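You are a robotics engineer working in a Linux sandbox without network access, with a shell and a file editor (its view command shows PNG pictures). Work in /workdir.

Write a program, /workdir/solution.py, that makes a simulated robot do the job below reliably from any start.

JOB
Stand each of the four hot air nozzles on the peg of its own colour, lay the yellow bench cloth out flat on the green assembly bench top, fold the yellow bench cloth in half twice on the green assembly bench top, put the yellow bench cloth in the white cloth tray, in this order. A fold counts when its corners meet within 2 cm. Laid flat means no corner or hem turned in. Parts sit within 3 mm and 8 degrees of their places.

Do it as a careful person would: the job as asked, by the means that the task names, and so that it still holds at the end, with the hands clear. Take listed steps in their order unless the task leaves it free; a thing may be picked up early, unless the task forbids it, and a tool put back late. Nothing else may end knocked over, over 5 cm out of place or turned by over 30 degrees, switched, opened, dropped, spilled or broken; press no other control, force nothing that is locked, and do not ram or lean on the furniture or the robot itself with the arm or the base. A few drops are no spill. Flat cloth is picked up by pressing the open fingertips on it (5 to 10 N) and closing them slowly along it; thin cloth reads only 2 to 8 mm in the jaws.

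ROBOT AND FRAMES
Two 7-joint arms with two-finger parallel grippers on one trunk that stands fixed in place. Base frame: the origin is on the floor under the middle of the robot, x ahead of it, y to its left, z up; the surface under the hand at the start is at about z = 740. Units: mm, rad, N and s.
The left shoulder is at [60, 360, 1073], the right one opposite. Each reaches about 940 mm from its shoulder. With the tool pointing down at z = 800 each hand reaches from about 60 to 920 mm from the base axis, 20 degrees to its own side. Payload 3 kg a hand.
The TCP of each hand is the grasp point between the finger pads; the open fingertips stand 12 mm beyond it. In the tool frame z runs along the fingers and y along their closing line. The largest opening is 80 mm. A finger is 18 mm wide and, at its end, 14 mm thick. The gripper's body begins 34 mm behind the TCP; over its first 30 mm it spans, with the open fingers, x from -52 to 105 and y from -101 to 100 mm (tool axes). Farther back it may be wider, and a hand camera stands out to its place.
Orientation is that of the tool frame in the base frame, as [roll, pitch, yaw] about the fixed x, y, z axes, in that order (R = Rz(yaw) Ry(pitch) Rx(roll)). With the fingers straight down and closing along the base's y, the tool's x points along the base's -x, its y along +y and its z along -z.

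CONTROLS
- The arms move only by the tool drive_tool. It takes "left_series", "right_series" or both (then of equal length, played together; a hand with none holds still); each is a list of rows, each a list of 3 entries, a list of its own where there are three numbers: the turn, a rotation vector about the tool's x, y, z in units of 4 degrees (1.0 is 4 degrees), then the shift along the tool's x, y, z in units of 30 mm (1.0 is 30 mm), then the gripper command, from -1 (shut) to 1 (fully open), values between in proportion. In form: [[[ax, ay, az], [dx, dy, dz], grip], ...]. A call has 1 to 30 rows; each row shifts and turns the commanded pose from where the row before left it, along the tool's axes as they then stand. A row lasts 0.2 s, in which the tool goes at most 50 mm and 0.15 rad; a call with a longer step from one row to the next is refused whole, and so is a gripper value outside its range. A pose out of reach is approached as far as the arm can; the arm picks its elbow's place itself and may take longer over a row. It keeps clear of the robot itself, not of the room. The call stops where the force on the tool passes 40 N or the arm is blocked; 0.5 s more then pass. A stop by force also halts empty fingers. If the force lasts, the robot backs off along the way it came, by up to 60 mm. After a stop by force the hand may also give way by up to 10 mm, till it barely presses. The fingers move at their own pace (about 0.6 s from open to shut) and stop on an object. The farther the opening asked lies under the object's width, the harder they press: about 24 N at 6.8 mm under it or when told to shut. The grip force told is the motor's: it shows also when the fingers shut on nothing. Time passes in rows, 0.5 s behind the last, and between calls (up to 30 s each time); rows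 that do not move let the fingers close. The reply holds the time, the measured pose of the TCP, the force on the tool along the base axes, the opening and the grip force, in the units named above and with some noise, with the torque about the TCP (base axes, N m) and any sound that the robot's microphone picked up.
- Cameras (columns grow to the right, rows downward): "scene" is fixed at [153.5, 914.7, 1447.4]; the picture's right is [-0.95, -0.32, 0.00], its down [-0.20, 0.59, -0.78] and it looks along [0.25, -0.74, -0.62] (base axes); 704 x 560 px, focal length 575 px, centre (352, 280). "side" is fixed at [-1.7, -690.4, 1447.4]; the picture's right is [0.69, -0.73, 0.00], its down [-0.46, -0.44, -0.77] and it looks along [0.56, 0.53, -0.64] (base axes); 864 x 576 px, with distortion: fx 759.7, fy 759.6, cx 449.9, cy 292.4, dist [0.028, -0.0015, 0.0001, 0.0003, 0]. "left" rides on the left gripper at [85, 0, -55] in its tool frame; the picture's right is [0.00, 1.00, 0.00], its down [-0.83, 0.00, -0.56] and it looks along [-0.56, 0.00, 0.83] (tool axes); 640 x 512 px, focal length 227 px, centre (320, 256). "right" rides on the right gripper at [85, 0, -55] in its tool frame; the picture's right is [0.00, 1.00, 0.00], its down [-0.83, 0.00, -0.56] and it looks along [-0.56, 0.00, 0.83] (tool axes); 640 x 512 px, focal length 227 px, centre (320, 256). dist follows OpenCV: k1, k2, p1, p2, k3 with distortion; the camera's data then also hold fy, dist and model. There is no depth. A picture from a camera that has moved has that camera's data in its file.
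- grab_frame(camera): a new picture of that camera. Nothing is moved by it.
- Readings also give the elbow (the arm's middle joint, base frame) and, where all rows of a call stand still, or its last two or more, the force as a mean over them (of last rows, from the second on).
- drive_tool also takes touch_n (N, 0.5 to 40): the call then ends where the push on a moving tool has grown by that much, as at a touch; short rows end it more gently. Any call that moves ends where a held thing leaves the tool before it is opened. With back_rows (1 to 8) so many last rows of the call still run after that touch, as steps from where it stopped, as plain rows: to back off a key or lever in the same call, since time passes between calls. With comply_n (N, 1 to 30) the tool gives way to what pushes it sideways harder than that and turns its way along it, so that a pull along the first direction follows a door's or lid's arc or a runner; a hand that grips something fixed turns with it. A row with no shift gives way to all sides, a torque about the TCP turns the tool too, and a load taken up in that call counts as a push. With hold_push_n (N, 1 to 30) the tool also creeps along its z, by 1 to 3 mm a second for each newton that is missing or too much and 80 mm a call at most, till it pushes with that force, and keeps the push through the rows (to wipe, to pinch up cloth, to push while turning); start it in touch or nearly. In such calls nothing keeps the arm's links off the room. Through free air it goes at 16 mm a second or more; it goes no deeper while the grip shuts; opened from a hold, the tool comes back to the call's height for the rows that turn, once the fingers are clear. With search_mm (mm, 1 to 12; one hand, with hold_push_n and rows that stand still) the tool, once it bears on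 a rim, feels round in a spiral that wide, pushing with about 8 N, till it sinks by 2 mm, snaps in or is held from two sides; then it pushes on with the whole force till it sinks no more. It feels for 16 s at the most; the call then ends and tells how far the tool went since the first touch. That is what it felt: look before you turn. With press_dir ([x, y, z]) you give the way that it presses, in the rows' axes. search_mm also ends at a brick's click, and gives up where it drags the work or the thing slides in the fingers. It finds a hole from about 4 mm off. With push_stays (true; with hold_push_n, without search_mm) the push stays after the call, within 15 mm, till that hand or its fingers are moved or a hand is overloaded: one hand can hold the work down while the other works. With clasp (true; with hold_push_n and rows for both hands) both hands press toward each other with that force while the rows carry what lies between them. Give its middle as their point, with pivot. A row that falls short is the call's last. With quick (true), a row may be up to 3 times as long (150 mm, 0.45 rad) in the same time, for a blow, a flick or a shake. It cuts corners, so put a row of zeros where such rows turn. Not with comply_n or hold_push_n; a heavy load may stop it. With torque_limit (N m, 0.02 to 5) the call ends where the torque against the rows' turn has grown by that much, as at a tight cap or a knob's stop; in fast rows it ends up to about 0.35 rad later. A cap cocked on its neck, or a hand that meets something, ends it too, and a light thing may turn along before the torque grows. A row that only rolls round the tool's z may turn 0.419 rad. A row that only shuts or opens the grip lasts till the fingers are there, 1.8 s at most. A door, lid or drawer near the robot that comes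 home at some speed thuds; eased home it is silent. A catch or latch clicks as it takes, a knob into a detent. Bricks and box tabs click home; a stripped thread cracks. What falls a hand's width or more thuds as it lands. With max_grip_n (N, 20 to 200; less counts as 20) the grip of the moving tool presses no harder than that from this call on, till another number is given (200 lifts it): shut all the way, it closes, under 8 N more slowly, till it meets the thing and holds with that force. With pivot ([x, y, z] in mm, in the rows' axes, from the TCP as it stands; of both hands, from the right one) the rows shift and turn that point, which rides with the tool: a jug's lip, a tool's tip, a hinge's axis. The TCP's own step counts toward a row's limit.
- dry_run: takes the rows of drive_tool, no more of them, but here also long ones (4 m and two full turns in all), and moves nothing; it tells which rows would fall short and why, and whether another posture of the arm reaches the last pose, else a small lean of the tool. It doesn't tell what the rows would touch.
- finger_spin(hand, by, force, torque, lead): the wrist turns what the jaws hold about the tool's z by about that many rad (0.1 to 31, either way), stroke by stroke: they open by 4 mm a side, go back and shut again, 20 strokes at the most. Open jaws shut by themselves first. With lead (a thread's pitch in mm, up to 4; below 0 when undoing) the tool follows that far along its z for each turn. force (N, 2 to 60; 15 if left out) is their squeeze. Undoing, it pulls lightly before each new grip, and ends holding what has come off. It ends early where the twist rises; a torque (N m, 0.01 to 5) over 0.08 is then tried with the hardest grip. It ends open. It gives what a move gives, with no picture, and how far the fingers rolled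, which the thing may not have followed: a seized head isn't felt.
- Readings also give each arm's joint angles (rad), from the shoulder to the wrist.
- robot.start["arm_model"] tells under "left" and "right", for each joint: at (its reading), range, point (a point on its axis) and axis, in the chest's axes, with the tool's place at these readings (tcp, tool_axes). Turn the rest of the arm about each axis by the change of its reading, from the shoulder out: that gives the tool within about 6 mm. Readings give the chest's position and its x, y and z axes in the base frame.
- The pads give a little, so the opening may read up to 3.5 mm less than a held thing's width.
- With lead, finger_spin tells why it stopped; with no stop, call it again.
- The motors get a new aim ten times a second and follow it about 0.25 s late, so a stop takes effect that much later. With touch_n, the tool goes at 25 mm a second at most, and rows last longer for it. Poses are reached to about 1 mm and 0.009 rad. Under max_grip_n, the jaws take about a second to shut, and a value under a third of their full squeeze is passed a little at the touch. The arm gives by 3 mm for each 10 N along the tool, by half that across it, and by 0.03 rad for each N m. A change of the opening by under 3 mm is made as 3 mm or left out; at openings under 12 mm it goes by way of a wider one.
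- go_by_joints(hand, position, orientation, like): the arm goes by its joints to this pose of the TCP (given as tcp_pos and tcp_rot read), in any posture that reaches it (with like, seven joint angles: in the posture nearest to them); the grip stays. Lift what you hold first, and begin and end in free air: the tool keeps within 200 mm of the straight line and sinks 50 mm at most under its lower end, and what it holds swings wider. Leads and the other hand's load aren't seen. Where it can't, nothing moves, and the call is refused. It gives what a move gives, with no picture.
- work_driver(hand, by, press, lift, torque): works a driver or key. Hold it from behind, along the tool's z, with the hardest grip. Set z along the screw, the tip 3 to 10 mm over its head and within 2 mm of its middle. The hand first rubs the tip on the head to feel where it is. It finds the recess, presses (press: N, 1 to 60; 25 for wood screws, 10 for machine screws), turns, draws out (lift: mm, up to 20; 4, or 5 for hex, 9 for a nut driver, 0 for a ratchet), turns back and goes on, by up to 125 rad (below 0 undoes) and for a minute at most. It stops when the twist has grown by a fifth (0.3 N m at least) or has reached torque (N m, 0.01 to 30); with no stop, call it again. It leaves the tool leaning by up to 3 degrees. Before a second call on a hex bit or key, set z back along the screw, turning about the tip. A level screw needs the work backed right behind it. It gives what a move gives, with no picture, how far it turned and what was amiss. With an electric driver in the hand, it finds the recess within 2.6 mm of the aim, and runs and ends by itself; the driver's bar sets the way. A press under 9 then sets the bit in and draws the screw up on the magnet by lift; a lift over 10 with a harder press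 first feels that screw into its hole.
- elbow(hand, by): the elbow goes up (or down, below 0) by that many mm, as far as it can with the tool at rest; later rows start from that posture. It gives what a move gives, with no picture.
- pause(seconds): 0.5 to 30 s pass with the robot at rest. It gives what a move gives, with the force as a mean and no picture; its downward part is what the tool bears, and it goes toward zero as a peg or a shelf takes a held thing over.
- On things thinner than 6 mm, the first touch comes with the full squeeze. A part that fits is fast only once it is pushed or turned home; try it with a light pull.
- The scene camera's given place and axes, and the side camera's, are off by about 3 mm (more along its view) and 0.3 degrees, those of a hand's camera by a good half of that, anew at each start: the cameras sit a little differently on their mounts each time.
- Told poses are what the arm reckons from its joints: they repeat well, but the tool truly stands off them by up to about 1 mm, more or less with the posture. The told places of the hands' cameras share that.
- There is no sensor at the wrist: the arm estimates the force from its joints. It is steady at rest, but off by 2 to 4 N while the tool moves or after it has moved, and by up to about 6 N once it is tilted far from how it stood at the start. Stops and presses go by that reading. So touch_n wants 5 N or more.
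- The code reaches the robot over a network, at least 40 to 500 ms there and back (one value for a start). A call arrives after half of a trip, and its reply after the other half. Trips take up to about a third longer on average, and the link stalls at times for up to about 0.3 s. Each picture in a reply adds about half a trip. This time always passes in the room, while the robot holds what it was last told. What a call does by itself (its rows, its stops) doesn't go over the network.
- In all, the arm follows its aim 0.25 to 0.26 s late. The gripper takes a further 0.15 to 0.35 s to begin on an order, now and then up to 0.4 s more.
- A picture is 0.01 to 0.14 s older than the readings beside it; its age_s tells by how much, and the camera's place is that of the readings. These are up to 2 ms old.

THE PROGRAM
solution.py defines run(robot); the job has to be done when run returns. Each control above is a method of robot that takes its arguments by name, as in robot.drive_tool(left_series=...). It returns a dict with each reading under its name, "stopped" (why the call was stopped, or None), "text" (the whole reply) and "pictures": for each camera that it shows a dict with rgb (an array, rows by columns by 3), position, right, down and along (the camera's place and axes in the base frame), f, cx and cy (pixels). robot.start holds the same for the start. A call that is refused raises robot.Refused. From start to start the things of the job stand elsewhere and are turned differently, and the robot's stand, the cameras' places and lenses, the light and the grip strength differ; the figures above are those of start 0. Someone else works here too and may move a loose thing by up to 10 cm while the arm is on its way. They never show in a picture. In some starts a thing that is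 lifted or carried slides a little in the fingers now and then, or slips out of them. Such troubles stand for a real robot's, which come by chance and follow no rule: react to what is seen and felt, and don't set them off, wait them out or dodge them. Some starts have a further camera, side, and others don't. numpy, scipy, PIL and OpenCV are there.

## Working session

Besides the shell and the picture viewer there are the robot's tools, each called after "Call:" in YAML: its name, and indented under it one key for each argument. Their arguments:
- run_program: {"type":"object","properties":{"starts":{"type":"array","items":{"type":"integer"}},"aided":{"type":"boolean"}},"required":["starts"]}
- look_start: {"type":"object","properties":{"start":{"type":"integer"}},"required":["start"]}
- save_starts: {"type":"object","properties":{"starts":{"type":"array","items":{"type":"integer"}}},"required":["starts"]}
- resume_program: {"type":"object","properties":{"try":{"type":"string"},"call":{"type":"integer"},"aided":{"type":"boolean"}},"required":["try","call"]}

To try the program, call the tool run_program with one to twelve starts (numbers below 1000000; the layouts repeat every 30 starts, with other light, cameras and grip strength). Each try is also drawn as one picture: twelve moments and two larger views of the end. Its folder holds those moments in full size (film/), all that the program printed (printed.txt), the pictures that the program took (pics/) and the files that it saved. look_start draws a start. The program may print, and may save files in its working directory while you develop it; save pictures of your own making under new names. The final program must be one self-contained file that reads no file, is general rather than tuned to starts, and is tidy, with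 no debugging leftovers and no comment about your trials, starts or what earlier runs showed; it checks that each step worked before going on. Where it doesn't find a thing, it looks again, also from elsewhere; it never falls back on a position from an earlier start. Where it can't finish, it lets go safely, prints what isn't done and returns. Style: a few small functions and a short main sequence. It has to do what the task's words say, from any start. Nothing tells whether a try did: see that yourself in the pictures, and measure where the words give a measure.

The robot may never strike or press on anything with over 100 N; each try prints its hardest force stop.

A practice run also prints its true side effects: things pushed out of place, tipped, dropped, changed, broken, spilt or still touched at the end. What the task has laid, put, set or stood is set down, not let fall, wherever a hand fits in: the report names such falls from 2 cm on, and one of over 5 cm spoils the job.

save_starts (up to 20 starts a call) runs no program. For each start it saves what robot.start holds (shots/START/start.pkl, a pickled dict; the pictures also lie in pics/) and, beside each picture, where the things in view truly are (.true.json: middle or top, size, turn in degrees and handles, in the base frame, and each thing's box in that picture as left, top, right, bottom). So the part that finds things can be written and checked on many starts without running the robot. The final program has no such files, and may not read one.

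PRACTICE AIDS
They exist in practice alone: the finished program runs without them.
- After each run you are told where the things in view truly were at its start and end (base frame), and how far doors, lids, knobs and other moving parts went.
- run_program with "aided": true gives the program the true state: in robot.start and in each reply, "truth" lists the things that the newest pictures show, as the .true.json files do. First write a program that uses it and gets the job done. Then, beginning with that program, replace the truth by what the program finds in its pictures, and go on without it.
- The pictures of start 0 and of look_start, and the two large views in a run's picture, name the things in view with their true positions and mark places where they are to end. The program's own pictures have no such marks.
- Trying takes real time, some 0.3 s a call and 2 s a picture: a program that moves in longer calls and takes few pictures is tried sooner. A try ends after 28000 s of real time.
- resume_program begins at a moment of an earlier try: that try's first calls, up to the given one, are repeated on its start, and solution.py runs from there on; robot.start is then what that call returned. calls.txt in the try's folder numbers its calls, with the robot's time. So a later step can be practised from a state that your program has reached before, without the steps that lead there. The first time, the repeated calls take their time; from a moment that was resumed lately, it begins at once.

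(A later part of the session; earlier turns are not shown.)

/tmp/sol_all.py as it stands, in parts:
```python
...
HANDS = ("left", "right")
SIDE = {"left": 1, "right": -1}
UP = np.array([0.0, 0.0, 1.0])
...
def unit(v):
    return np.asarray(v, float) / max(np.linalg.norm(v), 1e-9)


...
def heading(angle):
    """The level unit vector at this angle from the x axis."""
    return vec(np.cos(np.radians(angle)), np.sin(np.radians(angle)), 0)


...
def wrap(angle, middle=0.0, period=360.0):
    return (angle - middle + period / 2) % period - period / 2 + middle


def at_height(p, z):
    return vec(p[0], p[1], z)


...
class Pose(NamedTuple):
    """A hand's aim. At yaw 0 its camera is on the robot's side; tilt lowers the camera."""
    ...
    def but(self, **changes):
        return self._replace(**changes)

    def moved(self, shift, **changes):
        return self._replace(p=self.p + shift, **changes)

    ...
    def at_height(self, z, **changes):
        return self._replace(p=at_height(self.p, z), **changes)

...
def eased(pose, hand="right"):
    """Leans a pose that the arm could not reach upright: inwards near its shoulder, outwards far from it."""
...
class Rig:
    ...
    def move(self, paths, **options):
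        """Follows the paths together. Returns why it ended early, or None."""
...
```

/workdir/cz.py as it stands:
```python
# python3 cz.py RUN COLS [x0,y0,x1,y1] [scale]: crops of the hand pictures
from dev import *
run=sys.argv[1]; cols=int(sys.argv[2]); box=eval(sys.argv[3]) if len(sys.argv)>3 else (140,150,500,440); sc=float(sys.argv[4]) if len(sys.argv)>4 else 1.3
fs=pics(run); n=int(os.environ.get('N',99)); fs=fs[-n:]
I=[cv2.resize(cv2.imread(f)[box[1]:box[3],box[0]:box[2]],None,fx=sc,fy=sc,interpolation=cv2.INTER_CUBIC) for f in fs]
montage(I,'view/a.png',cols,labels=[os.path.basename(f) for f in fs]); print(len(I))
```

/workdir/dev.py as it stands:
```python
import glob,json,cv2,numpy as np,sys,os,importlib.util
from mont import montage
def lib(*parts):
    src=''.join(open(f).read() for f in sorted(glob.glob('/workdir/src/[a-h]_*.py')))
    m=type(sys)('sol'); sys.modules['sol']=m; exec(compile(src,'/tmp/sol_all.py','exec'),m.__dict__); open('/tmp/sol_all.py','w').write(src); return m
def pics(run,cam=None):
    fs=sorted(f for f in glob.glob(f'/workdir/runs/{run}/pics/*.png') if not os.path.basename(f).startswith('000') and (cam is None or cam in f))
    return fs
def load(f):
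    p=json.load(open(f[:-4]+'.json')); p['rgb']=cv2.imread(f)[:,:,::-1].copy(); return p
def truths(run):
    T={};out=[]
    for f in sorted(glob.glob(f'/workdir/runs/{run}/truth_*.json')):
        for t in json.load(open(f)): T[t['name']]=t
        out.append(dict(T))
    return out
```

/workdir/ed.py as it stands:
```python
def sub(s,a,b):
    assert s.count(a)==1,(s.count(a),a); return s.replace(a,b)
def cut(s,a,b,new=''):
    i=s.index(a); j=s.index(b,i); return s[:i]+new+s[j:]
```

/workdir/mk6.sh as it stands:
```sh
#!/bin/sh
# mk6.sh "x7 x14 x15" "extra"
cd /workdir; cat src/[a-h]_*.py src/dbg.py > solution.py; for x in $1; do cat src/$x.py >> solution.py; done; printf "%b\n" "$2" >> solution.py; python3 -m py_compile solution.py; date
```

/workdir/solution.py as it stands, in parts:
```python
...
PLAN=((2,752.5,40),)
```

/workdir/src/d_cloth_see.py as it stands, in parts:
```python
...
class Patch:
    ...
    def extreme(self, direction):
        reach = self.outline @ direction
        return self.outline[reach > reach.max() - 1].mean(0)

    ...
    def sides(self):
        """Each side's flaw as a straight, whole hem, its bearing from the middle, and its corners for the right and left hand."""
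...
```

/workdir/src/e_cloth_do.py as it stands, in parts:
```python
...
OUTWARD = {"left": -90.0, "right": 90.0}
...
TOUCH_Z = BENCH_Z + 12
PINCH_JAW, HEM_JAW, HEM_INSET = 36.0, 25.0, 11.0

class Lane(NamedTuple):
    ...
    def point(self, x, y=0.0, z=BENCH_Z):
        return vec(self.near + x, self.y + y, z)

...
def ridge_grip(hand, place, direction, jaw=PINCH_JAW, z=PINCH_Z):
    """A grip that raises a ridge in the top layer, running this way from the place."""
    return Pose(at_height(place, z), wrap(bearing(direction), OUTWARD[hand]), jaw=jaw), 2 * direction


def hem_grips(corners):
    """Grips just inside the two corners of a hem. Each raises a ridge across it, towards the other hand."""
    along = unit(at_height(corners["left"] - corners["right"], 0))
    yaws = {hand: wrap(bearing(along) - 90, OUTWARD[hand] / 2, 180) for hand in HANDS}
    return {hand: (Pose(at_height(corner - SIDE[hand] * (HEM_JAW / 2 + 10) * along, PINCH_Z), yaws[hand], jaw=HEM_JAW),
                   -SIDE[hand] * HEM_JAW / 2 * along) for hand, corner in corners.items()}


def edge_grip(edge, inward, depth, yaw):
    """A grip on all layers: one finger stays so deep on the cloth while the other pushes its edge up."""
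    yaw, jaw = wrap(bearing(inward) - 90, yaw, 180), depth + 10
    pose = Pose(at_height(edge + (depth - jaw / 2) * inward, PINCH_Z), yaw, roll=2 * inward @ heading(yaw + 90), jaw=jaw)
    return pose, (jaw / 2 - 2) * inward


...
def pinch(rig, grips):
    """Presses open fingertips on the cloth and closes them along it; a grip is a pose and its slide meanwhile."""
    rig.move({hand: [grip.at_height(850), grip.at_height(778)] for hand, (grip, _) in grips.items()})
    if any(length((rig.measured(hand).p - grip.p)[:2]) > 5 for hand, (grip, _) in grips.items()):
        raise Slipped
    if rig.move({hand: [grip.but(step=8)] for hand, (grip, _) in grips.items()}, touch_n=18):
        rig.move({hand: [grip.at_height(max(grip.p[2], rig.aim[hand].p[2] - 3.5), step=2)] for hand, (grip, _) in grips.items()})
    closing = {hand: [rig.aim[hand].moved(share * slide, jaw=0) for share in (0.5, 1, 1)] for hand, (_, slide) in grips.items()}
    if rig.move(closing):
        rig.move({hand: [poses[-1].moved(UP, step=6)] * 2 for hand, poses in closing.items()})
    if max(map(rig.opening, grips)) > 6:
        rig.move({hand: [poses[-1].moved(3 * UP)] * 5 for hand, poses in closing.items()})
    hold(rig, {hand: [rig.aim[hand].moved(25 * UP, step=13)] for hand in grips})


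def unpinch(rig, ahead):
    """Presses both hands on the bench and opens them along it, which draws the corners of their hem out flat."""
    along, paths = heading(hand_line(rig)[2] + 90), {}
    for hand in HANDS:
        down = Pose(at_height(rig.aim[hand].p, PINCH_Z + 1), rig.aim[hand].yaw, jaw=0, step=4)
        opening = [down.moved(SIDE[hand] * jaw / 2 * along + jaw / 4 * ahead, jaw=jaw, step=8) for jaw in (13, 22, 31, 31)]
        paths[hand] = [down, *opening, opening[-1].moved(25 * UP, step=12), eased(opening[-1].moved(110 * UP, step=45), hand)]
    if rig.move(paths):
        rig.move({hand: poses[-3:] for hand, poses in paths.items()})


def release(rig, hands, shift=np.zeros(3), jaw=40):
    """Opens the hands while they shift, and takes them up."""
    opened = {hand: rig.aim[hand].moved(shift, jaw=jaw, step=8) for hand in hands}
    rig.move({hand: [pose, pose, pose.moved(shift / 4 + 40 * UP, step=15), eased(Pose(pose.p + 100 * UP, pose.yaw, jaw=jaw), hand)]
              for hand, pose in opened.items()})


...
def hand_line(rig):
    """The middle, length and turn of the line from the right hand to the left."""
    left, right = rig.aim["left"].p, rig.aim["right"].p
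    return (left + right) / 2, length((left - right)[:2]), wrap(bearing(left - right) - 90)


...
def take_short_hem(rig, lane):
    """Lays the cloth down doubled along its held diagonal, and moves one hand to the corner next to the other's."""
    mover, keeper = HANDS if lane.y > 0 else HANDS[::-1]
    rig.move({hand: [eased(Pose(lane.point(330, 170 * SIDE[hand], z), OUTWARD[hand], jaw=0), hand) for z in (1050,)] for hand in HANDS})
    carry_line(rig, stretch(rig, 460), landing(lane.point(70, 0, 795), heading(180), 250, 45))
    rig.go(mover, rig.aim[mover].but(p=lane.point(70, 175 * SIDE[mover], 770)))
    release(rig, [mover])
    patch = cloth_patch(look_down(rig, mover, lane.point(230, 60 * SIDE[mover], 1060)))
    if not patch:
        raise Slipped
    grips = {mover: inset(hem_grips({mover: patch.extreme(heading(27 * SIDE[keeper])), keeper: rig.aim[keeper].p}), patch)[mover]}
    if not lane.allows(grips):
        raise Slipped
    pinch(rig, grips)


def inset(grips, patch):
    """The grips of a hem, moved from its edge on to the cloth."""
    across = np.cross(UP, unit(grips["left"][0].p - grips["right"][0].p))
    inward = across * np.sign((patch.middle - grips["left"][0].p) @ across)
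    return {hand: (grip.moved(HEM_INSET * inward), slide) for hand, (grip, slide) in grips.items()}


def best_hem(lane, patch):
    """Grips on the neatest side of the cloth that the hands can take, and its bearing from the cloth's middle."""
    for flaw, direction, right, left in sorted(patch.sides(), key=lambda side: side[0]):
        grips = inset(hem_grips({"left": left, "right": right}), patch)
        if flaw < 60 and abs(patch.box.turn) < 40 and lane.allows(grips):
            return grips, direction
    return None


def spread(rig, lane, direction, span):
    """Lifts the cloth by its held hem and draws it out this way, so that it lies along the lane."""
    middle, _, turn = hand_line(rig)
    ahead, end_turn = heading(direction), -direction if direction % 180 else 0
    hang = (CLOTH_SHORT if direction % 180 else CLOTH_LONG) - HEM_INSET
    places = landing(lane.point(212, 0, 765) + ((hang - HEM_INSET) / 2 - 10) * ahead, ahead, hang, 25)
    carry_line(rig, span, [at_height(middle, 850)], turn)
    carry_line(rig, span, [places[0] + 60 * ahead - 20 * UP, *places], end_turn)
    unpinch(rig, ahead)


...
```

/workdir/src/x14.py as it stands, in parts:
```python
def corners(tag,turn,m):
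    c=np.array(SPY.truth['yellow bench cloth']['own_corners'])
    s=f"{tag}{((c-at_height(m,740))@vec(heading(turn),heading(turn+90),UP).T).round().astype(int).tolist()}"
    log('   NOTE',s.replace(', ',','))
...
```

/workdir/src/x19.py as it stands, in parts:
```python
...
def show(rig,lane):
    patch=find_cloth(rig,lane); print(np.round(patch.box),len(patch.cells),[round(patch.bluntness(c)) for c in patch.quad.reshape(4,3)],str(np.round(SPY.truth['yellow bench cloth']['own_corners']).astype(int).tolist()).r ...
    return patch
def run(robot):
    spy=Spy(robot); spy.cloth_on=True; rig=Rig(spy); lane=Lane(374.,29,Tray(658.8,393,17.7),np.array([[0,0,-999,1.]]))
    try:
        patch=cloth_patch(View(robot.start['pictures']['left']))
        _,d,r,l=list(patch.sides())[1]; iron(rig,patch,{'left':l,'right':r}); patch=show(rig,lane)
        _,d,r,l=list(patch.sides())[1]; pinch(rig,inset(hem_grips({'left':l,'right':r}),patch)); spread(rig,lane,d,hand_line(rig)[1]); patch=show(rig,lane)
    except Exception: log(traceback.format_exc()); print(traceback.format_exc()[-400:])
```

```bash
cd /workdir && python3 - <<'EOF'
from ed import *
s=open('src/e_cloth_do.py').read()
s=sub(s,'PINCH_JAW, HEM_JAW, HEM_INSET = 36.0, 25.0, 11.0','PINCH_JAW, SIDE_INSET, HEM_INSET = 36.0, 14.0, 29.0')
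s=cut(s,'def hem_grips(','def edge_grip(','''def hem_grips(patch, corners):
    """Grips just inside the two corners of a hem. They raise a ridge along it."""
    along = unit(at_height(corners["left"] - corners["right"], 0))
    inward = np.cross(UP, along) * np.sign(np.cross(along, patch.middle - corners["left"])[2])
    grips = {hand: ridge_grip(hand, corner + HEM_INSET * inward - SIDE[hand] * SIDE_INSET * along, -SIDE[hand] * along)
             for hand, corner in corners.items()}
    return {hand: (grip.but(yaw=wrap(grip.yaw, OUTWARD[hand] / 2, 180)), slide) for hand, (grip, slide) in grips.items()}


''')
s=cut(s,'def inset(','def best_hem(')
s=sub(s,'inset(hem_grips({mover: patch.extreme(heading(27 * SIDE[keeper])), keeper: rig.aim[keeper].p}), patch)[mover]','hem_grips(patch, {mover: patch.extreme(heading(27 * SIDE[keeper])), keeper: rig.aim[keeper].p})[mover]')
s=sub(s,'inset(hem_grips({"left": left, "right": right}), patch)','hem_grips(patch, {"left": left, "right": right})')
s=cut(s,'def unpinch(','def release(','''def unpinch(rig, ahead):
    """Presses both hands on the bench and opens them along it, which draws out the ridge that they held."""
    paths = {}
    for hand in HANDS:
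        down = Pose(at_height(rig.aim[hand].p, TOUCH_Z), rig.aim[hand].yaw, jaw=0, step=1.5)
        opening = [down.moved(0.7 * jaw * ahead, jaw=jaw, step=9) for jaw in (14, 26, 38, 38)]
        paths[hand] = [down.at_height(757, step=6), down, *opening, opening[-1].moved(25 * UP, step=12),
                       eased(opening[-1].moved(110 * UP, step=45), hand)]
    if rig.move(paths):
        rig.move({hand: poses[-3:] for hand, poses in paths.items()})


''')
s=sub(s,'lane.point(212, 0, 765) + ((hang - HEM_INSET) / 2 - 10) * ahead','lane.point(212, 0, 765) + ((hang - HEM_INSET) / 2 - 28) * ahead')
s=sub(s,'''[grip.at_height(850), grip.at_height(778)] for hand''','''[grip.at_height(850), grip.at_height(778)] for hand''')
open('src/e_cloth_do.py','w').write(s)
x=open('src/x19.py').read()
x=cut(x,"        _,d,r,l=list(patch.sides())[1]; iron","    except Exception","""        for k in PLAN:
            _,d,r,l=list(patch.sides())[k]; pinch(rig,hem_grips(patch,{'left':l,'right':r})); spread(rig,lane,d,hand_line(rig)[1]+3); patch=show(rig,lane)
""")
open('src/x19.py','w').write(x)
EOF
./mk6.sh "x7 x19" "PLAN=(1,3,0)"
```

```text
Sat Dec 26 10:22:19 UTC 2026
```

Call:
resume_program:
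  try: "036_start12"
  call: 49
  aided: true

```text
start 12: the program ran to its end; ended at 133 s after 3 calls; force stops 0; side effects: bench cloth is still touched; picture: runs/054_start12/film.png
truly, at the start (base frame, mm): fine nozzle middle [522.0, -399.0, 769.0], turned -161.0 degrees; small nozzle middle [513.0, -159.0, 751.0], turned 156.0 degrees; medium nozzle middle [460.0, -378.0, 769.0], turned -34.0 degrees; wide nozzle middle [453.0, -236.0, 769.0], turned 112.0 degrees; yellow bench cloth middle [602.0, 69.0, 760.0], its own corners [[662.0, 72.0, 741.0], [674.0, -6.0, 759.0], [538.0, 7.0, 742.0], [629.0, 208.0, 742.0]], 21% lying open; green assembly bench top top [700.0, 60.0, 740.0], turned -90.0 degrees; white cloth tray top [658.0, 394.0, 744.0], turned 108.0 degrees; nozzle rack middle [585.0, -300.0, 760.0], turned -90.0 degrees; nozzle panel middle [535.0, -300.0, 744.0], turned -90.0 degrees; cloth tray middle [658.0, 394.0, 755.0], turned -72.0 degrees
truly, at the end (base frame, mm): fine nozzle middle [522.0, -399.0, 769.0], turned -161.0 degrees; small nozzle middle [508.0, -159.0, 751.0], turned 163.0 degrees; medium nozzle middle [460.0, -378.0, 769.0], turned -34.0 degrees; wide nozzle middle [453.0, -236.0, 769.0], turned 112.0 degrees; yellow bench cloth middle [628.0, 26.0, 744.0], its own corners [[843.0, 161.0, 742.0], [823.0, -135.0, 741.0], [442.0, -110.0, 752.0], [462.0, 157.0, 741.0]], 96% lying open; green assembly bench top top [700.0, 60.0, 740.0], turned -90.0 degrees; white cloth tray top [658.0, 394.0, 744.0], turned 108.0 degrees; nozzle panel middle [535.0, -300.0, 744.0], turned -90.0 degrees; nozzle rack middle [585.0, -300.0, 760.0], turned -90.0 degrees; cloth tray middle [658.0, 394.0, 755.0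], turned -72.0 degrees
o 7.9 2.6  [-0.6, -0.8, 5.3] [-0.1, 0.9, 3.8]
(rig)[1]+3); patch=show(rig,lane)
                                    ~~~~~^^^^^^^^^^^^^^^^^^^^^^^^^^^^^^^^^^^^^^^^^^^
  File "solution.py", line 1268, in pinch
    hold(rig, {hand: [rig.aim[hand].moved(25 * UP, step=13)] for hand in grips})
    ~~~~^^^^^^^^^^^^^^^^^^^^^^^^^^^^^^^^^^^^^^^^^^^^^^^^^^^^^^^^^^^^^^^^^^^^^^^^
  File "solution.py", line 887, in hold
    raise Slipped
<run_path>.Slipped
```

```bash
cd /workdir && N=3 python3 cz.py 054_start12 3 150,40,490,330 1.5; cut -c8-200 runs/054_start12/log.txt | sed 's/, /,/g' | grep -e STOP -e reach | head
```

```text
1
```

```bash
cd /workdir && wc -l src/[a-f]_*.py && cat src/a_rig.py
```

```text
  279 src/a_rig.py
  222 src/b_noz_see.py
  169 src/c_noz_do.py
  122 src/d_cloth_see.py
  351 src/e_cloth_do.py
   28 src/f_main.py
 1171 total
"""Stand four nozzles on their pegs, spread a cloth, fold it twice and put it in the tray.

Lengths are in mm and angles in degrees, in the robot's base frame.
"""
from contextlib import suppress
from functools import cached_property
from itertools import product
from typing import NamedTuple

import cv2
import numpy as np
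from scipy import ndimage
from scipy.optimize import least_squares
from scipy.spatial.transform import Rotation

BENCH_Z = 740.0
BENCH_TINT = np.array([-0.33, 0.0, -0.20], np.float32)
HANDS = ("left", "right")
SIDE = {"left": 1, "right": -1}
UP = np.array([0.0, 0.0, 1.0])


class Trouble(Exception):
    """A step could not be carried out."""


class Slipped(Exception):
    """A grip missed or was lost; the step can be tried again."""


def vec(*values):
    return np.array(values, float)


def unit(v):
    return np.asarray(v, float) / max(np.linalg.norm(v), 1e-9)


def length(v):
    return float(np.linalg.norm(v))


def heading(angle):
    """The level unit vector at this angle from the x axis."""
    return vec(np.cos(np.radians(angle)), np.sin(np.radians(angle)), 0)


def bearing(v):
    return float(np.degrees(np.arctan2(v[1], v[0])))


def wrap(angle, middle=0.0, period=360.0):
    return (angle - middle + period / 2) % period - period / 2 + middle


def at_height(p, z):
    return vec(p[0], p[1], z)


# ---------------------------------------------------------------- moving

FINGERS_DOWN = np.diag([-1.0, 1.0, -1.0])
SHOULDER = {"left": vec(60, 360, 1073), "right": vec(60, -360, 1073)}


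class Pose(NamedTuple):
    """A hand's aim. At yaw 0 its camera is on the robot's side; tilt lowers the camera."""
    p: np.ndarray
    yaw: float = 0.0
    tilt: float = 0.0
    roll: float = 0.0
    jaw: float = 80.0
    step: float = 45.0

    @property
    def axes(self):
        turn = Rotation.from_euler("ZYX", [self.yaw, -self.tilt, self.roll], degrees=True)
        return turn.as_matrix() @ FINGERS_DOWN

    def but(self, **changes):
        return self._replace(**changes)

    def moved(self, shift, **changes):
        return self._replace(p=self.p + shift, **changes)

    def backed(self, distance, **changes):
        return self.moved(-distance * self.axes[:, 2], **changes)

    def at_height(self, z, **changes):
        return self._replace(p=at_height(self.p, z), **changes)

    def touching(self, z):
        """The pose at the height where the lowest edge of its fingertips is at z."""
        return self.at_height(z + abs(self.axes[2]) @ (9, self.jaw / 2 + 14, 12))

    def towards(self, other, share):
        return Pose(*(a + (b - a) * share for a, b in zip(self, other)))


def eased(pose, hand="right"):
    """Leans a pose that the arm could not reach upright: inwards near its shoulder, outwards far from it."""
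    out = pose.p - SHOULDER[hand]
    far, leans = length(out[:2]), np.radians(np.arange(60))
    wrist = np.hypot(far - 210 * np.sin(leans) - 88 * np.cos(leans), out[2] + 210 * np.cos(leans) - 88 * np.sin(leans))
    lean = np.argmax(wrist <= max(690, wrist.min())) - np.clip((300 - far) / 3.5, 0, 25)
    tilt, roll, _ = lean * heading(bearing(out) - pose.yaw)
    return pose.but(tilt=pose.tilt + tilt, roll=pose.roll + roll)


def rows_needed(start, end):
    turn = length([end.yaw - start.yaw, end.tilt - start.tilt, end.roll - start.roll])
    return int(np.ceil(max(length(end.p - start.p) / end.step, turn / min(7.5, end.step / 2), 1)))


def row_between(start, end):
    turn = Rotation.from_matrix(start.axes.T @ end.axes).as_rotvec(degrees=True)
    shift = start.axes.T @ (end.p - start.p)
    return [(turn / 4).tolist(), (shift / 30).tolist(), float(np.clip(end.jaw / 40 - 1, -1, 1))]


class Rig:
    """Moves the hands through lists of poses and keeps the latest readings."""

    def __init__(self, robot):
        self.robot = robot
        self.reading = robot.start
        self.aim = {hand: Pose(None) for hand in HANDS}
        self.mount = {hand: np.zeros(6) for hand in HANDS}
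        for hand in HANDS:
            self.aim[hand] = self.measured(hand)

    def measured(self, hand):
        axes = Rotation.from_euler("xyz", self.reading[hand + "_tcp_rot"]).as_matrix()
        yaw, pitch, roll = Rotation.from_matrix(axes @ FINGERS_DOWN).as_euler("ZYX", degrees=True)
        aim = self.aim[hand]
        return Pose(vec(*self.reading[hand + "_tcp_pos"]), wrap(yaw, aim.yaw), -pitch, roll, aim.jaw)

    def opening(self, hand):
        return self.reading[hand + "_opening"]

    def holds(self, hand):
        return self.aim[hand].jaw == 0 and self.opening(hand) > 0.7

    def track(self, paths):
        """Every hand's pose, row by row, from its present aim along its path."""
        track = {hand: [self.aim[hand]] for hand in paths}
        for leg in zip(*paths.values()):
            starts = [track[hand][-1] for hand in paths]
            count = max(map(rows_needed, starts, leg))
            for hand, start, end in zip(paths, starts, leg):
                track[hand] += [start.towards(end, (i + 1) / count) for i in range(count)]
        return track

    def move(self, paths, **options):
        """Follows the paths together. Returns why it ended early, or None."""
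        track = self.track(paths)
        for first in range(0, len(next(iter(track.values()))) - 1, 30):
            part = {hand: poses[first:first + 31] for hand, poses in track.items()}
            series = {hand + "_series": list(map(row_between, poses, poses[1:])) for hand, poses in part.items()}
            self.reading = self.robot.drive_tool(**series, **options)
            reason = self.reading["stopped"] or next((key for key in self.reading if "out of reach" in key), None)
            for hand, poses in part.items():
                self.aim[hand] = poses[-1].but(step=45.0)
                if reason or "hold_push_n" in options:
                    self.aim[hand] = self.measured(hand)
            if reason:
                return reason
        return None

    def go(self, hand, *poses, **options):
        return self.move({hand: poses}, **options)

    def travel(self, hand, pose):
        """Takes an empty hand to a pose in free air, and sets its elbow upright if that has drifted aside."""
        pose = eased(pose, hand)
        self.go(hand, pose)
        if abs(self.reading[hand + "_joint angles"][2]) > 0.5:
            swing = bearing(pose.p - SHOULDER[hand])
            shoulder, wrist = -SIDE[hand] * np.radians([swing, swing - pose.yaw])
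            turn = Rotation.from_matrix(pose.axes).as_euler("xyz")
            with suppress(self.robot.Refused):
                self.reading = self.robot.go_by_joints(hand=hand, position=pose.p.tolist(), orientation=turn.tolist(),
                                                       like=[float(shoulder), 0, 0, 2.2, 0, 1, float(wrist)])
                self.aim[hand] = pose

    def look(self, hand):
        return View(self.robot.grab_frame(camera=hand)["pictures"][hand], self.mount[hand])


# ---------------------------------------------------------------- seeing

def bench_green(logs):
    return (logs[..., 0] - logs[..., 1] < -0.15) & (logs[..., 2] - logs[..., 1] < -0.05)


class View:
    """A picture with its camera; mount corrects the camera's place and turn in its own axes."""

    def __init__(self, picture, mount=np.zeros(6)):
        self.picture = picture
        self.rgb = np.ascontiguousarray(picture["rgb"])
        axes = np.array([picture["right"], picture["down"], picture["along"]], float).T
        self.place = vec(*picture["position"]) + axes @ mount[:3]
        self.axes = axes @ Rotation.from_rotvec(mount[3:], degrees=True).as_matrix()
        self.focal = picture["f"]
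        self.centre = vec(picture["cx"], picture["cy"]) - 0.5

    def pixel(self, points):
        local = (np.asarray(points, float) - self.place) @ self.axes
        return self.centre + self.focal * local[..., :2] / np.maximum(local[..., 2:], 1e-3)

    def ray(self, pixels):
        flat = (np.asarray(pixels, float) - self.centre) / self.focal
        return np.concatenate([flat, np.ones_like(flat[..., :1])], -1) @ self.axes.T

    def on_level(self, pixels, z):
        rays = self.ray(pixels)
        return self.place + rays * (z - self.place[2]) / np.minimum(rays[..., 2:], -1e-6)

    @cached_property
    def logs(self):
        """Log red, green and blue, balanced so that the green bench top has its usual tint."""
        logs = np.log(cv2.GaussianBlur(self.rgb.astype(np.float32), (0, 0), 0.8) + 6)
        tints = (logs - logs[..., 1:2])[bench_green(logs)]
        return logs + BENCH_TINT - np.median(tints, 0) if len(tints) > 15000 else logs

    @cached_property
    def bench(self):
        return bench_green(self.logs)

    @cached_property
    def cues(self):
        """How strongly each pixel looks like each collar colour, or like metal, from -1 to 1."""
        red, green, blue = np.moveaxis(self.logs, -1, 0)
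        coarse = np.clip(self.logs[::2, ::2] * 44, 0, 255).astype(np.uint8)
        ground = cv2.resize(cv2.medianBlur(coarse, 41), red.shape[::-1]) / np.float32(44)
        blue_bench = ndimage.maximum_filter(ground[..., 2] - ground[..., 0], 41) > 0.4
        yellow_hue = np.minimum(red - green + 0.1, green - red + 0.45)
        green_hue = np.minimum(green - blue, green - red) - 0.2
        cues = {"red": np.minimum(red - green - 0.45, green - blue + 0.3),
                "yellow": np.minimum(green - blue - 0.6, 2 * yellow_hue) - 9 * ndimage.maximum_filter(self.cloth, 9),
                "green": 2 * np.minimum(green - (red + blue) / 2 - 0.36, green_hue),
                "blue": np.minimum(blue - red - np.where(blue_bench, 0.66, 0.4), blue - green - 0.1)}
        change = self.logs - ground
        strange = np.linalg.norm(change - 0.85 * change.mean(-1, keepdims=True), axis=-1)
        cues["metal"] = np.minimum(2.5 * (strange - 0.1), -np.max(list(cues.values()), 0))
        return {name: np.clip(cue / 0.15, -1, 1) for name, cue in cues.items()}

    @cached_property
    def cloth(self):
        """The pixels of the patches of cloth yellow that are larger than a nozzle or run out of the picture."""
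        red, green, blue = np.moveaxis(self.logs, -1, 0)
        yellow = (green - blue > 0.42) & (red - green > -0.08) & (red - green < 0.5)
        core = ndimage.binary_opening(yellow, np.ones((3, 3)))
        _, patches, stats, middles = cv2.connectedComponentsWithStats(core.astype(np.uint8))
        left, top, width, _, pixels = stats.T
        large = (self.area(middles, pixels, BENCH_Z + 15) > 1300) | (left == 0) | (top == 0) | (left + width == red.shape[1])
        sheen = (green - blue > 0.24) & (red - green > -0.08)
        return ndimage.binary_fill_holes(ndimage.binary_dilation(core & large[patches], iterations=4, mask=sheen & ~self.bench))

    def area(self, middles, pixels, z):
        """The area, square to the line of sight, of patches of so many pixels that lie at this height."""
        depths = (self.on_level(middles, z) - self.place) @ self.axes[:, 2]
        return pixels * (depths / self.focal) ** 2 / np.linalg.norm(self.ray(middles), axis=-1)

    def sample(self, image, points, outside=0.0):
        """The image's values where the points show; outside where the hand hides them."""
        columns, rows = np.moveaxis(self.pixel(points), -1, 0)
        values = ndimage.map_coordinates(image, [rows, columns], order=1, cval=outside)
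        hidden = (rows > 430) | ((rows > 312) & (np.abs(columns - self.centre[0]) > 75))
        return np.where(hidden, outside, values)


def blobs(view, colour, z, least, most):
    """The middle pixels of the patches of a colour whose area, taken at this height, lies between the bounds."""
    mask = ndimage.binary_opening(view.cues[colour] > -0.3, np.ones((3, 3)))
    _, _, stats, middles = cv2.connectedComponentsWithStats(mask.astype(np.uint8))
    areas = view.area(middles[1:], stats[1:, cv2.CC_STAT_AREA], z)
    return middles[1:][(areas > least) & (areas < most)]
```

```bash
cd /workdir && cat src/e_cloth_do.py
```

```text
# ---------------------------------------------------------------- handling cloth

OTHER = {"left": "right", "right": "left"}
OUTWARD = {"left": -90.0, "right": 90.0}
PINCH_Z = 750.5
TOUCH_Z = BENCH_Z + 12
PINCH_JAW, SIDE_INSET, HEM_INSET = 36.0, 14.0, 29.0


class Lane(NamedTuple):
    """The free strip of bench between the panel and the tray, and balls for what stands beside it."""
    near: float
    y: float
    tray: Tray
    balls: np.ndarray

    def point(self, x, y=0.0, z=BENCH_Z):
        return vec(self.near + x, self.y + y, z)

    def contains(self, patch):
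        offsets = patch.outline - self.point(240)
        return (np.abs(offsets[:, :2]) < (270, 205)).all()

    def allows(self, grips):
        """Whether the hands reach these grips, with nothing but cloth under them or between the fingers."""
        return all(280 < length((grip.p - SHOULDER[hand])[:2]) < 797 and clearance(grip.but(jaw=jaw), self.balls) > 3
                   for hand, (grip, _) in grips.items() for jaw in (grip.jaw, 0))


def look_down(rig, hand, place):
    rig.travel(hand, Pose(place, OUTWARD[hand], -8))
    return rig.look(hand)


def park(rig, hand):
    rig.travel(hand, Pose(vec(470, 520 * SIDE[hand], 1000), OUTWARD[hand]))


def find_tray(rig, near):
    """The tray and a view of it, looking from further places if need be."""
    for shift in ((0, 0, 0), (0, -150, 40), (0, 130, 40), (150, 0, 40), (-130, 0, 40)):
        view = look_down(rig, "left", at_height(near, 1100) + shift)
        if tray := fit_tray(view):
            return tray, view
    raise Trouble("the tray was not found")


def find_lane(rig, site):
    tray, view = find_tray(rig, site.panel.point(0, 680))
    green = view.sample(view.bench.astype(np.float32), MAP[:, ::10]).mean(1)
    front = MAP[np.argmax(green > 0.5 * green.max()), 0, 0]
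    racked = [Nozzle(colour, site.rack.peg(colour), UP) for colour in TUBE_RADIUS]
    balls = np.r_[obstacles(site, racked), [(*(place - 7 * UP), 7) for place in tray.rim(-3)]]
    return Lane(max(front + 15, 350), (site.panel.point(0, 110)[1] + tray.rim()[:, 1].min()) / 2, tray, balls)


def find_cloth(rig, lane):
    """The cloth as seen from above its middle, looking from further places if need be."""
    park(rig, "right")
    for x, y in ((210, 0), (210, 280), (100, -180), (380, 100)):
        if patch := cloth_patch(look_down(rig, "left", lane.point(x, y, 1100))):
            centred = length((patch.middle - lane.point(x, y))[:2]) < 140
            return patch if centred else cloth_patch(look_down(rig, "left", at_height(patch.middle, 1100))) or patch
    raise Trouble("the cloth was not found")


def ridge_grip(hand, place, direction, jaw=PINCH_JAW, z=PINCH_Z):
    """A grip that raises a ridge in the top layer, running this way from the place."""
    return Pose(at_height(place, z), wrap(bearing(direction), OUTWARD[hand]), jaw=jaw), 2 * direction


def hem_grips(patch, corners):
    """Grips just inside the two corners of a hem. They raise a ridge along it."""
    along = unit(at_height(corners["left"] - corners["right"], 0))
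    inward = np.cross(UP, along) * np.sign(np.cross(along, patch.middle - corners["left"])[2])
    grips = {hand: ridge_grip(hand, corner + HEM_INSET * inward - SIDE[hand] * SIDE_INSET * along, -SIDE[hand] * along)
             for hand, corner in corners.items()}
    return {hand: (grip.but(yaw=wrap(grip.yaw, OUTWARD[hand] / 2, 180)), slide) for hand, (grip, slide) in grips.items()}


def edge_grip(edge, inward, depth, yaw):
    """A grip on all layers: one finger stays so deep on the cloth while the other pushes its edge up."""
    yaw, jaw = wrap(bearing(inward) - 90, yaw, 180), depth + 10
    pose = Pose(at_height(edge + (depth - jaw / 2) * inward, PINCH_Z), yaw, roll=2 * inward @ heading(yaw + 90), jaw=jaw)
    return pose, (jaw / 2 - 2) * inward


def hold(rig, paths):
    """Moves hands that hold the cloth, and tells if one of them has lost it or was held up."""
    rig.move(paths)
    for hand, poses in paths.items():
        if not rig.holds(hand) or length(rig.measured(hand).p - poses[-1].p) > 25:
            raise Slipped


def pinch(rig, grips):
    """Presses open fingertips on the cloth and closes them along it; a grip is a pose and its slide meanwhile."""
    rig.move({hand: [grip.at_height(850), grip.at_height(778)] for hand, (grip, _) in grips.items()})
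    if any(length((rig.measured(hand).p - grip.p)[:2]) > 5 for hand, (grip, _) in grips.items()):
        raise Slipped
    if rig.move({hand: [grip.but(step=8)] for hand, (grip, _) in grips.items()}, touch_n=18):
        rig.move({hand: [grip.at_height(max(grip.p[2], rig.aim[hand].p[2] - 3.5), step=2)] for hand, (grip, _) in grips.items()})
    closing = {hand: [rig.aim[hand].moved(share * slide, jaw=0) for share in (0.5, 1, 1)] for hand, (_, slide) in grips.items()}
    if rig.move(closing):
        rig.move({hand: [poses[-1].moved(UP, step=6)] * 2 for hand, poses in closing.items()})
    if max(map(rig.opening, grips)) > 6:
        rig.move({hand: [poses[-1].moved(3 * UP)] * 5 for hand, poses in closing.items()})
    hold(rig, {hand: [rig.aim[hand].moved(25 * UP, step=13)] for hand in grips})


def unpinch(rig, ahead):
    """Presses both hands on the bench and opens them along it, which draws out the ridge that they held."""
    paths = {}
    for hand in HANDS:
        down = Pose(at_height(rig.aim[hand].p, TOUCH_Z), rig.aim[hand].yaw, jaw=0, step=1.5)
        opening = [down.moved(0.7 * jaw * ahead, jaw=jaw, step=9) for jaw in (14, 26, 38, 38)]
        paths[hand] = [down.at_height(757, step=6), down, *opening, opening[-1].moved(25 * UP, step=12),
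                       eased(opening[-1].moved(110 * UP, step=45), hand)]
    if rig.move(paths):
        rig.move({hand: poses[-3:] for hand, poses in paths.items()})


def release(rig, hands, shift=np.zeros(3), jaw=40):
    """Opens the hands while they shift, and takes them up."""
    opened = {hand: rig.aim[hand].moved(shift, jaw=jaw, step=8) for hand in hands}
    rig.move({hand: [pose, pose, pose.moved(shift / 4 + 40 * UP, step=15), eased(Pose(pose.p + 100 * UP, pose.yaw, jaw=jaw), hand)]
              for hand, pose in opened.items()})


def put_down(rig, lane):
    """Lets go and takes the hands away; cloth that hangs from the last one is first lowered in the lane's middle."""
    for hand in sorted(HANDS, key=rig.holds):
        pose = rig.aim[hand]
        if rig.holds(hand) and not rig.holds(OTHER[hand]) and pose.p[2] > 810:
            places = at_height(pose.p, 1100), lane.point(200, 0, 1100), lane.point(200, 0, 790)
            rig.go(hand, *(eased(Pose(place, pose.yaw, jaw=0), hand) for place in places))
        release(rig, [hand])
        park(rig, hand)


def hand_line(rig):
    """The middle, length and turn of the line from the right hand to the left."""
    left, right = rig.aim["left"].p, rig.aim["right"].p
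    return (left + right) / 2, length((left - right)[:2]), wrap(bearing(left - right) - 90)


def carry_line(rig, span, places, end_turn=0.0, step=40):
    """Carries the cloth in both hands, this far apart, through places of their middle; it turns on the first leg."""
    middle, _, turn = hand_line(rig)
    yaws, paths = {hand: rig.aim[hand].yaw - turn for hand in HANDS}, {hand: [] for hand in HANDS}
    for end in places:
        pieces = int(np.ceil(max(abs(end_turn - turn) / 20, length(end - middle) / 160, 1)))
        for share in np.arange(1, pieces + 1) / pieces:
            place, angle = middle + share * (end - middle), turn + share * (end_turn - turn)
            for hand in HANDS:
                offset = SIDE[hand] * span / 2 * heading(angle + 90)
                paths[hand].append(eased(Pose(place + offset, angle + yaws[hand], jaw=0, step=step), hand))
        middle, turn = end, end_turn
    hold(rig, paths)


def stretch(rig, most):
    """Parts the hands until the cloth between them is taut, to this span at most, and returns the span to keep."""
    more = (most - hand_line(rig)[1]) / 2
    rig.move({hand: [rig.aim[hand].moved(vec(0, more * SIDE[hand], 0), step=6)] for hand in HANDS}, touch_n=5)
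    return hand_line(rig)[1] - 8


def landing(end, ahead, hang, drag):
    """The way down for cloth that hangs so far: a curve to the end that keeps it taut and drags its tail."""
    shares = np.linspace(1, (end[2] - TOUCH_Z) / hang, 5)
    backs = (hang + drag) * (shares + shares ** 2) / 2
    places = [at_height(end - (back - backs[-1] + 20) * ahead, TOUCH_Z + share * hang) for share, back in zip(shares, backs)]
    return [places[0] + 30 * UP - 8 * ahead, *places, end]


# ---------------------------------------------------------------- laying the cloth flat

def take_tip(rig, lane, patch, outwardness, hands):
    """Pinches the outermost tip that one of these hands can get at, and returns that hand."""
    for tip in patch.outline[np.argsort(-outwardness)[::8]]:
        inward = unit(patch.cells[np.linalg.norm(patch.cells - tip, axis=1) < 55].mean(0) - tip)
        for hand in sorted(hands, key=lambda hand: SIDE[hand] * (lane.y - tip[1])):
            grips = {hand: ridge_grip(hand, tip + 30 * inward, inward, 44)}
            if lane.allows(grips):
                if OTHER[hand] in hands:
                    park(rig, OTHER[hand])
                pinch(rig, grips)
                return hand
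    raise Slipped


def take_diagonal(rig, lane, patch, favoured):
    """Hangs the cloth from one hand and trails it on the bench, so that the other can take the farthest corner.

    Goes on from hand to hand until they hold opposite corners."""
    offsets = patch.outline - patch.middle
    holder = take_tip(rig, lane, patch, np.linalg.norm(offsets, axis=1) + offsets @ favoured, HANDS)
    for least in (350, 320, 290):
        side, taker = SIDE[holder], OTHER[holder]
        ahead = heading(38 * side)
        places = [lane.point(150, 0, 1050), *landing(lane.point(450, 230 * side, 900), ahead, 490, 160)]
        hold(rig, {holder: [eased(Pose(place, -140 * side, jaw=0), holder) for place in places]})
        patch = cloth_patch(look_down(rig, taker, lane.point(170, -20 * side, 1040)))
        if not patch or (places[-1] - patch.extreme(-ahead)) @ ahead < 190:
            raise Slipped
        take_tip(rig, lane, patch, patch.outline @ -ahead, [taker])
        if hand_line(rig)[1] > least:
            return
        rig.go(holder, eased(Pose(lane.point(420, 175 * side, 785), -140 * side, jaw=0), holder))
        release(rig, [holder])
        park(rig, holder)
        holder = taker
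    raise Slipped


def take_short_hem(rig, lane):
    """Lays the cloth down doubled along its held diagonal, and moves one hand to the corner next to the other's."""
    mover, keeper = HANDS if lane.y > 0 else HANDS[::-1]
    rig.move({hand: [eased(Pose(lane.point(330, 170 * SIDE[hand], z), OUTWARD[hand], jaw=0), hand) for z in (1050,)] for hand in HANDS})
    carry_line(rig, stretch(rig, 460), landing(lane.point(70, 0, 795), heading(180), 250, 45))
    rig.go(mover, rig.aim[mover].but(p=lane.point(70, 175 * SIDE[mover], 770)))
    release(rig, [mover])
    patch = cloth_patch(look_down(rig, mover, lane.point(230, 60 * SIDE[mover], 1060)))
    if not patch:
        raise Slipped
    grips = {mover: hem_grips(patch, {mover: patch.extreme(heading(27 * SIDE[keeper])), keeper: rig.aim[keeper].p})[mover]}
    if not lane.allows(grips):
        raise Slipped
    pinch(rig, grips)


def best_hem(lane, patch):
    """Grips on the neatest side of the cloth that the hands can take, and its bearing from the cloth's middle."""
    for flaw, direction, right, left in sorted(patch.sides(), key=lambda side: side[0]):
        grips = hem_grips(patch, {"left": left, "right": right})
        if flaw < 60 and abs(patch.box.turn) < 40 and lane.allows(grips):
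            return grips, direction
    return None


def spread(rig, lane, direction, span):
    """Lifts the cloth by its held hem and draws it out this way, so that it lies along the lane."""
    middle, _, turn = hand_line(rig)
    ahead, end_turn = heading(direction), -direction if direction % 180 else 0
    hang = (CLOTH_SHORT if direction % 180 else CLOTH_LONG) - HEM_INSET
    places = landing(lane.point(212, 0, 765) + ((hang - HEM_INSET) / 2 - 28) * ahead, ahead, hang, 25)
    carry_line(rig, span, [at_height(middle, 850)], turn)
    carry_line(rig, span, [places[0] + 60 * ahead - 20 * UP, *places], end_turn)
    unpinch(rig, ahead)


def iron(rig, patch, corners):
    """Rubs two corners inwards with shut fingertips, which unrolls what is tucked under, and then draws them out taut."""
    paths = {}
    for hand, corner in corners.items():
        out = heading(wrap(bearing(corner - patch.middle) - patch.box.turn, 0, 90) // 90 * 0 + patch.box.turn + 45 + (bearing(corner - patch.middle) - patch.box.turn) // 90 * 90)
        tuck = np.clip(patch.bluntness(corner), 0, 25)
        start = Pose(at_height(corner + min(tuck - 6, 8) * out, TOUCH_Z), wrap(bearing(out) + 90, OUTWARD[hand], 180), jaw=0, step=6)
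        end = start.moved(14 * out + 22 * unit(corner - corners[OTHER[hand]]))
        paths[hand] = [start.at_height(850, step=45), start.at_height(772, step=45), start.at_height(757), start.but(step=1.5),
                       start.moved(-(2 * tuck + 6) * out), start, end, end.at_height(775, step=12), eased(end.at_height(860, step=45), hand)]
    print([round(patch.bluntness(c)) for c in corners.values()], rig.move(paths))


def lay_out(rig, lane, patch, favoured):
    """Finds a short hem in the heap and spreads the cloth by it."""
    take_diagonal(rig, lane, patch, favoured)
    take_short_hem(rig, lane)
    spread(rig, lane, 0, np.clip(hand_line(rig)[1], 190, 220))


# ---------------------------------------------------------------- folding and stowing

def middle_grips(patch, inset=17, ahead=1, **style):
    """Grips on the two long sides, so far ahead of their middles."""
    right, left = patch.quad.mean(0) + ahead * heading(patch.box.turn)
    across = unit(left - right)
    return {hand: ridge_grip(hand, patch.edge((left + right) / 2, way) - inset * way, -way, **style)
            for hand, way in (("left", across), ("right", -across))}


def double_grips(patch):
    """Wide, firm grips on the very edges take both layers. The half that will lie on top has the shorter way round."""
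    return middle_grips(patch, 8, -3, jaw=80, z=PINCH_Z - 2.5)


def fold(rig, grips, hang, end, direction):
    """Lifts the cloth by its middle line until the halves hang together, and draws it down on its side."""
    pinch(rig, grips)
    middle, span, turn = hand_line(rig)
    places = landing(end, heading(direction), hang, 50)
    carry_line(rig, span + 3, [at_height(middle, places[0][2])], turn, 30)
    carry_line(rig, span + 3, places, wrap(direction, 0, 180), 30)


def fold_once(rig, lane, grips):
    fold(rig, grips, CLOTH_LONG / 2, lane.point(137, 71, 764), 120)
    release(rig, HANDS, 8 * heading(120))


def fold_again(rig, lane, grips):
    """After this fold the hands sweep on, to tip over the tall ridge that they held."""
    fold(rig, grips, CLOTH_SHORT / 2 - 20, lane.point(290, 15, 766), 30)
    way = ((36, 0, 10), (36, 0, 10), (81, 0, 12), (81, 100, 30))
    rig.move({hand: [rig.aim[hand].moved(ahead * heading(30) + rise * UP, jaw=80, step=step) for ahead, rise, step in way] for hand in HANDS})


def closed_corner_grip(patch):
    """A grip on the last fold next to the corner where all layers are joined."""
    ahead = heading(wrap(patch.box.turn + 90, 45, 180))
    edge = patch.edge(patch.middle + 85 * np.cross(UP, ahead), ahead)
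    return {"left": edge_grip(edge, -ahead, 34, bearing(ahead) - 90)}


def stow(rig, lane, grips):
    """Draws the folded cloth by its closed corner round to the tray's far corner and slantwise over the rim."""
    tray, _ = find_tray(rig, vec(lane.tray.x, lane.tray.y, 0))
    pinch(rig, grips)
    way = ((190, -290, 780, -110), (185, -135, 803, -45), (-40, 25, 803, -5), (-95, 52, 768, 0))
    hold(rig, {"left": [eased(Pose(tray.point(x, y, z), tray.turn + yaw, jaw=0, step=25), "left") for x, y, z, yaw in way]})
    release(rig, ["left"], jaw=26)


def put_cloth_away(rig, site):
    """Goes by what the cloth looks like: flat, it is folded and then stowed; after a mishap it is laid out anew."""
    lane = find_lane(rig, site)
    steps = ((middle_grips, fold_once), (double_grips, fold_again), (closed_corner_grip, stow))
    folds, spreads = -1, 0
    for attempt in range(40):
        patch = find_cloth(rig, lane)
        folds = next((count for count in range(3) if count <= folds + 1 and patch.is_folded(count)), -1)
        if folds == 2 and patch.middle[1] > lane.y + 200:
            lane = find_lane(rig, site)
            if lane.tray.holds(patch):
                return
        try:
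            if folds >= 0 and lane.allows(grips := steps[folds][0](patch)):
                steps[folds][1](rig, lane, grips)
            elif spreads < 4 and len(patch.cells) > 0.55 * CLOTH_LONG * CLOTH_SHORT and (hem := best_hem(lane, patch)):
                folds, spreads = -1, spreads + 1
                pinch(rig, hem[0])
                spread(rig, lane, hem[1], hand_line(rig)[1])
            else:
                folds, spreads = -1, 0
                lay_out(rig, lane, patch, min(attempt, 1) * 0.3 * heading(137 * attempt))
        except Slipped:
            put_down(rig, lane)
    raise Trouble("the cloth could not be folded and put in the tray")
```

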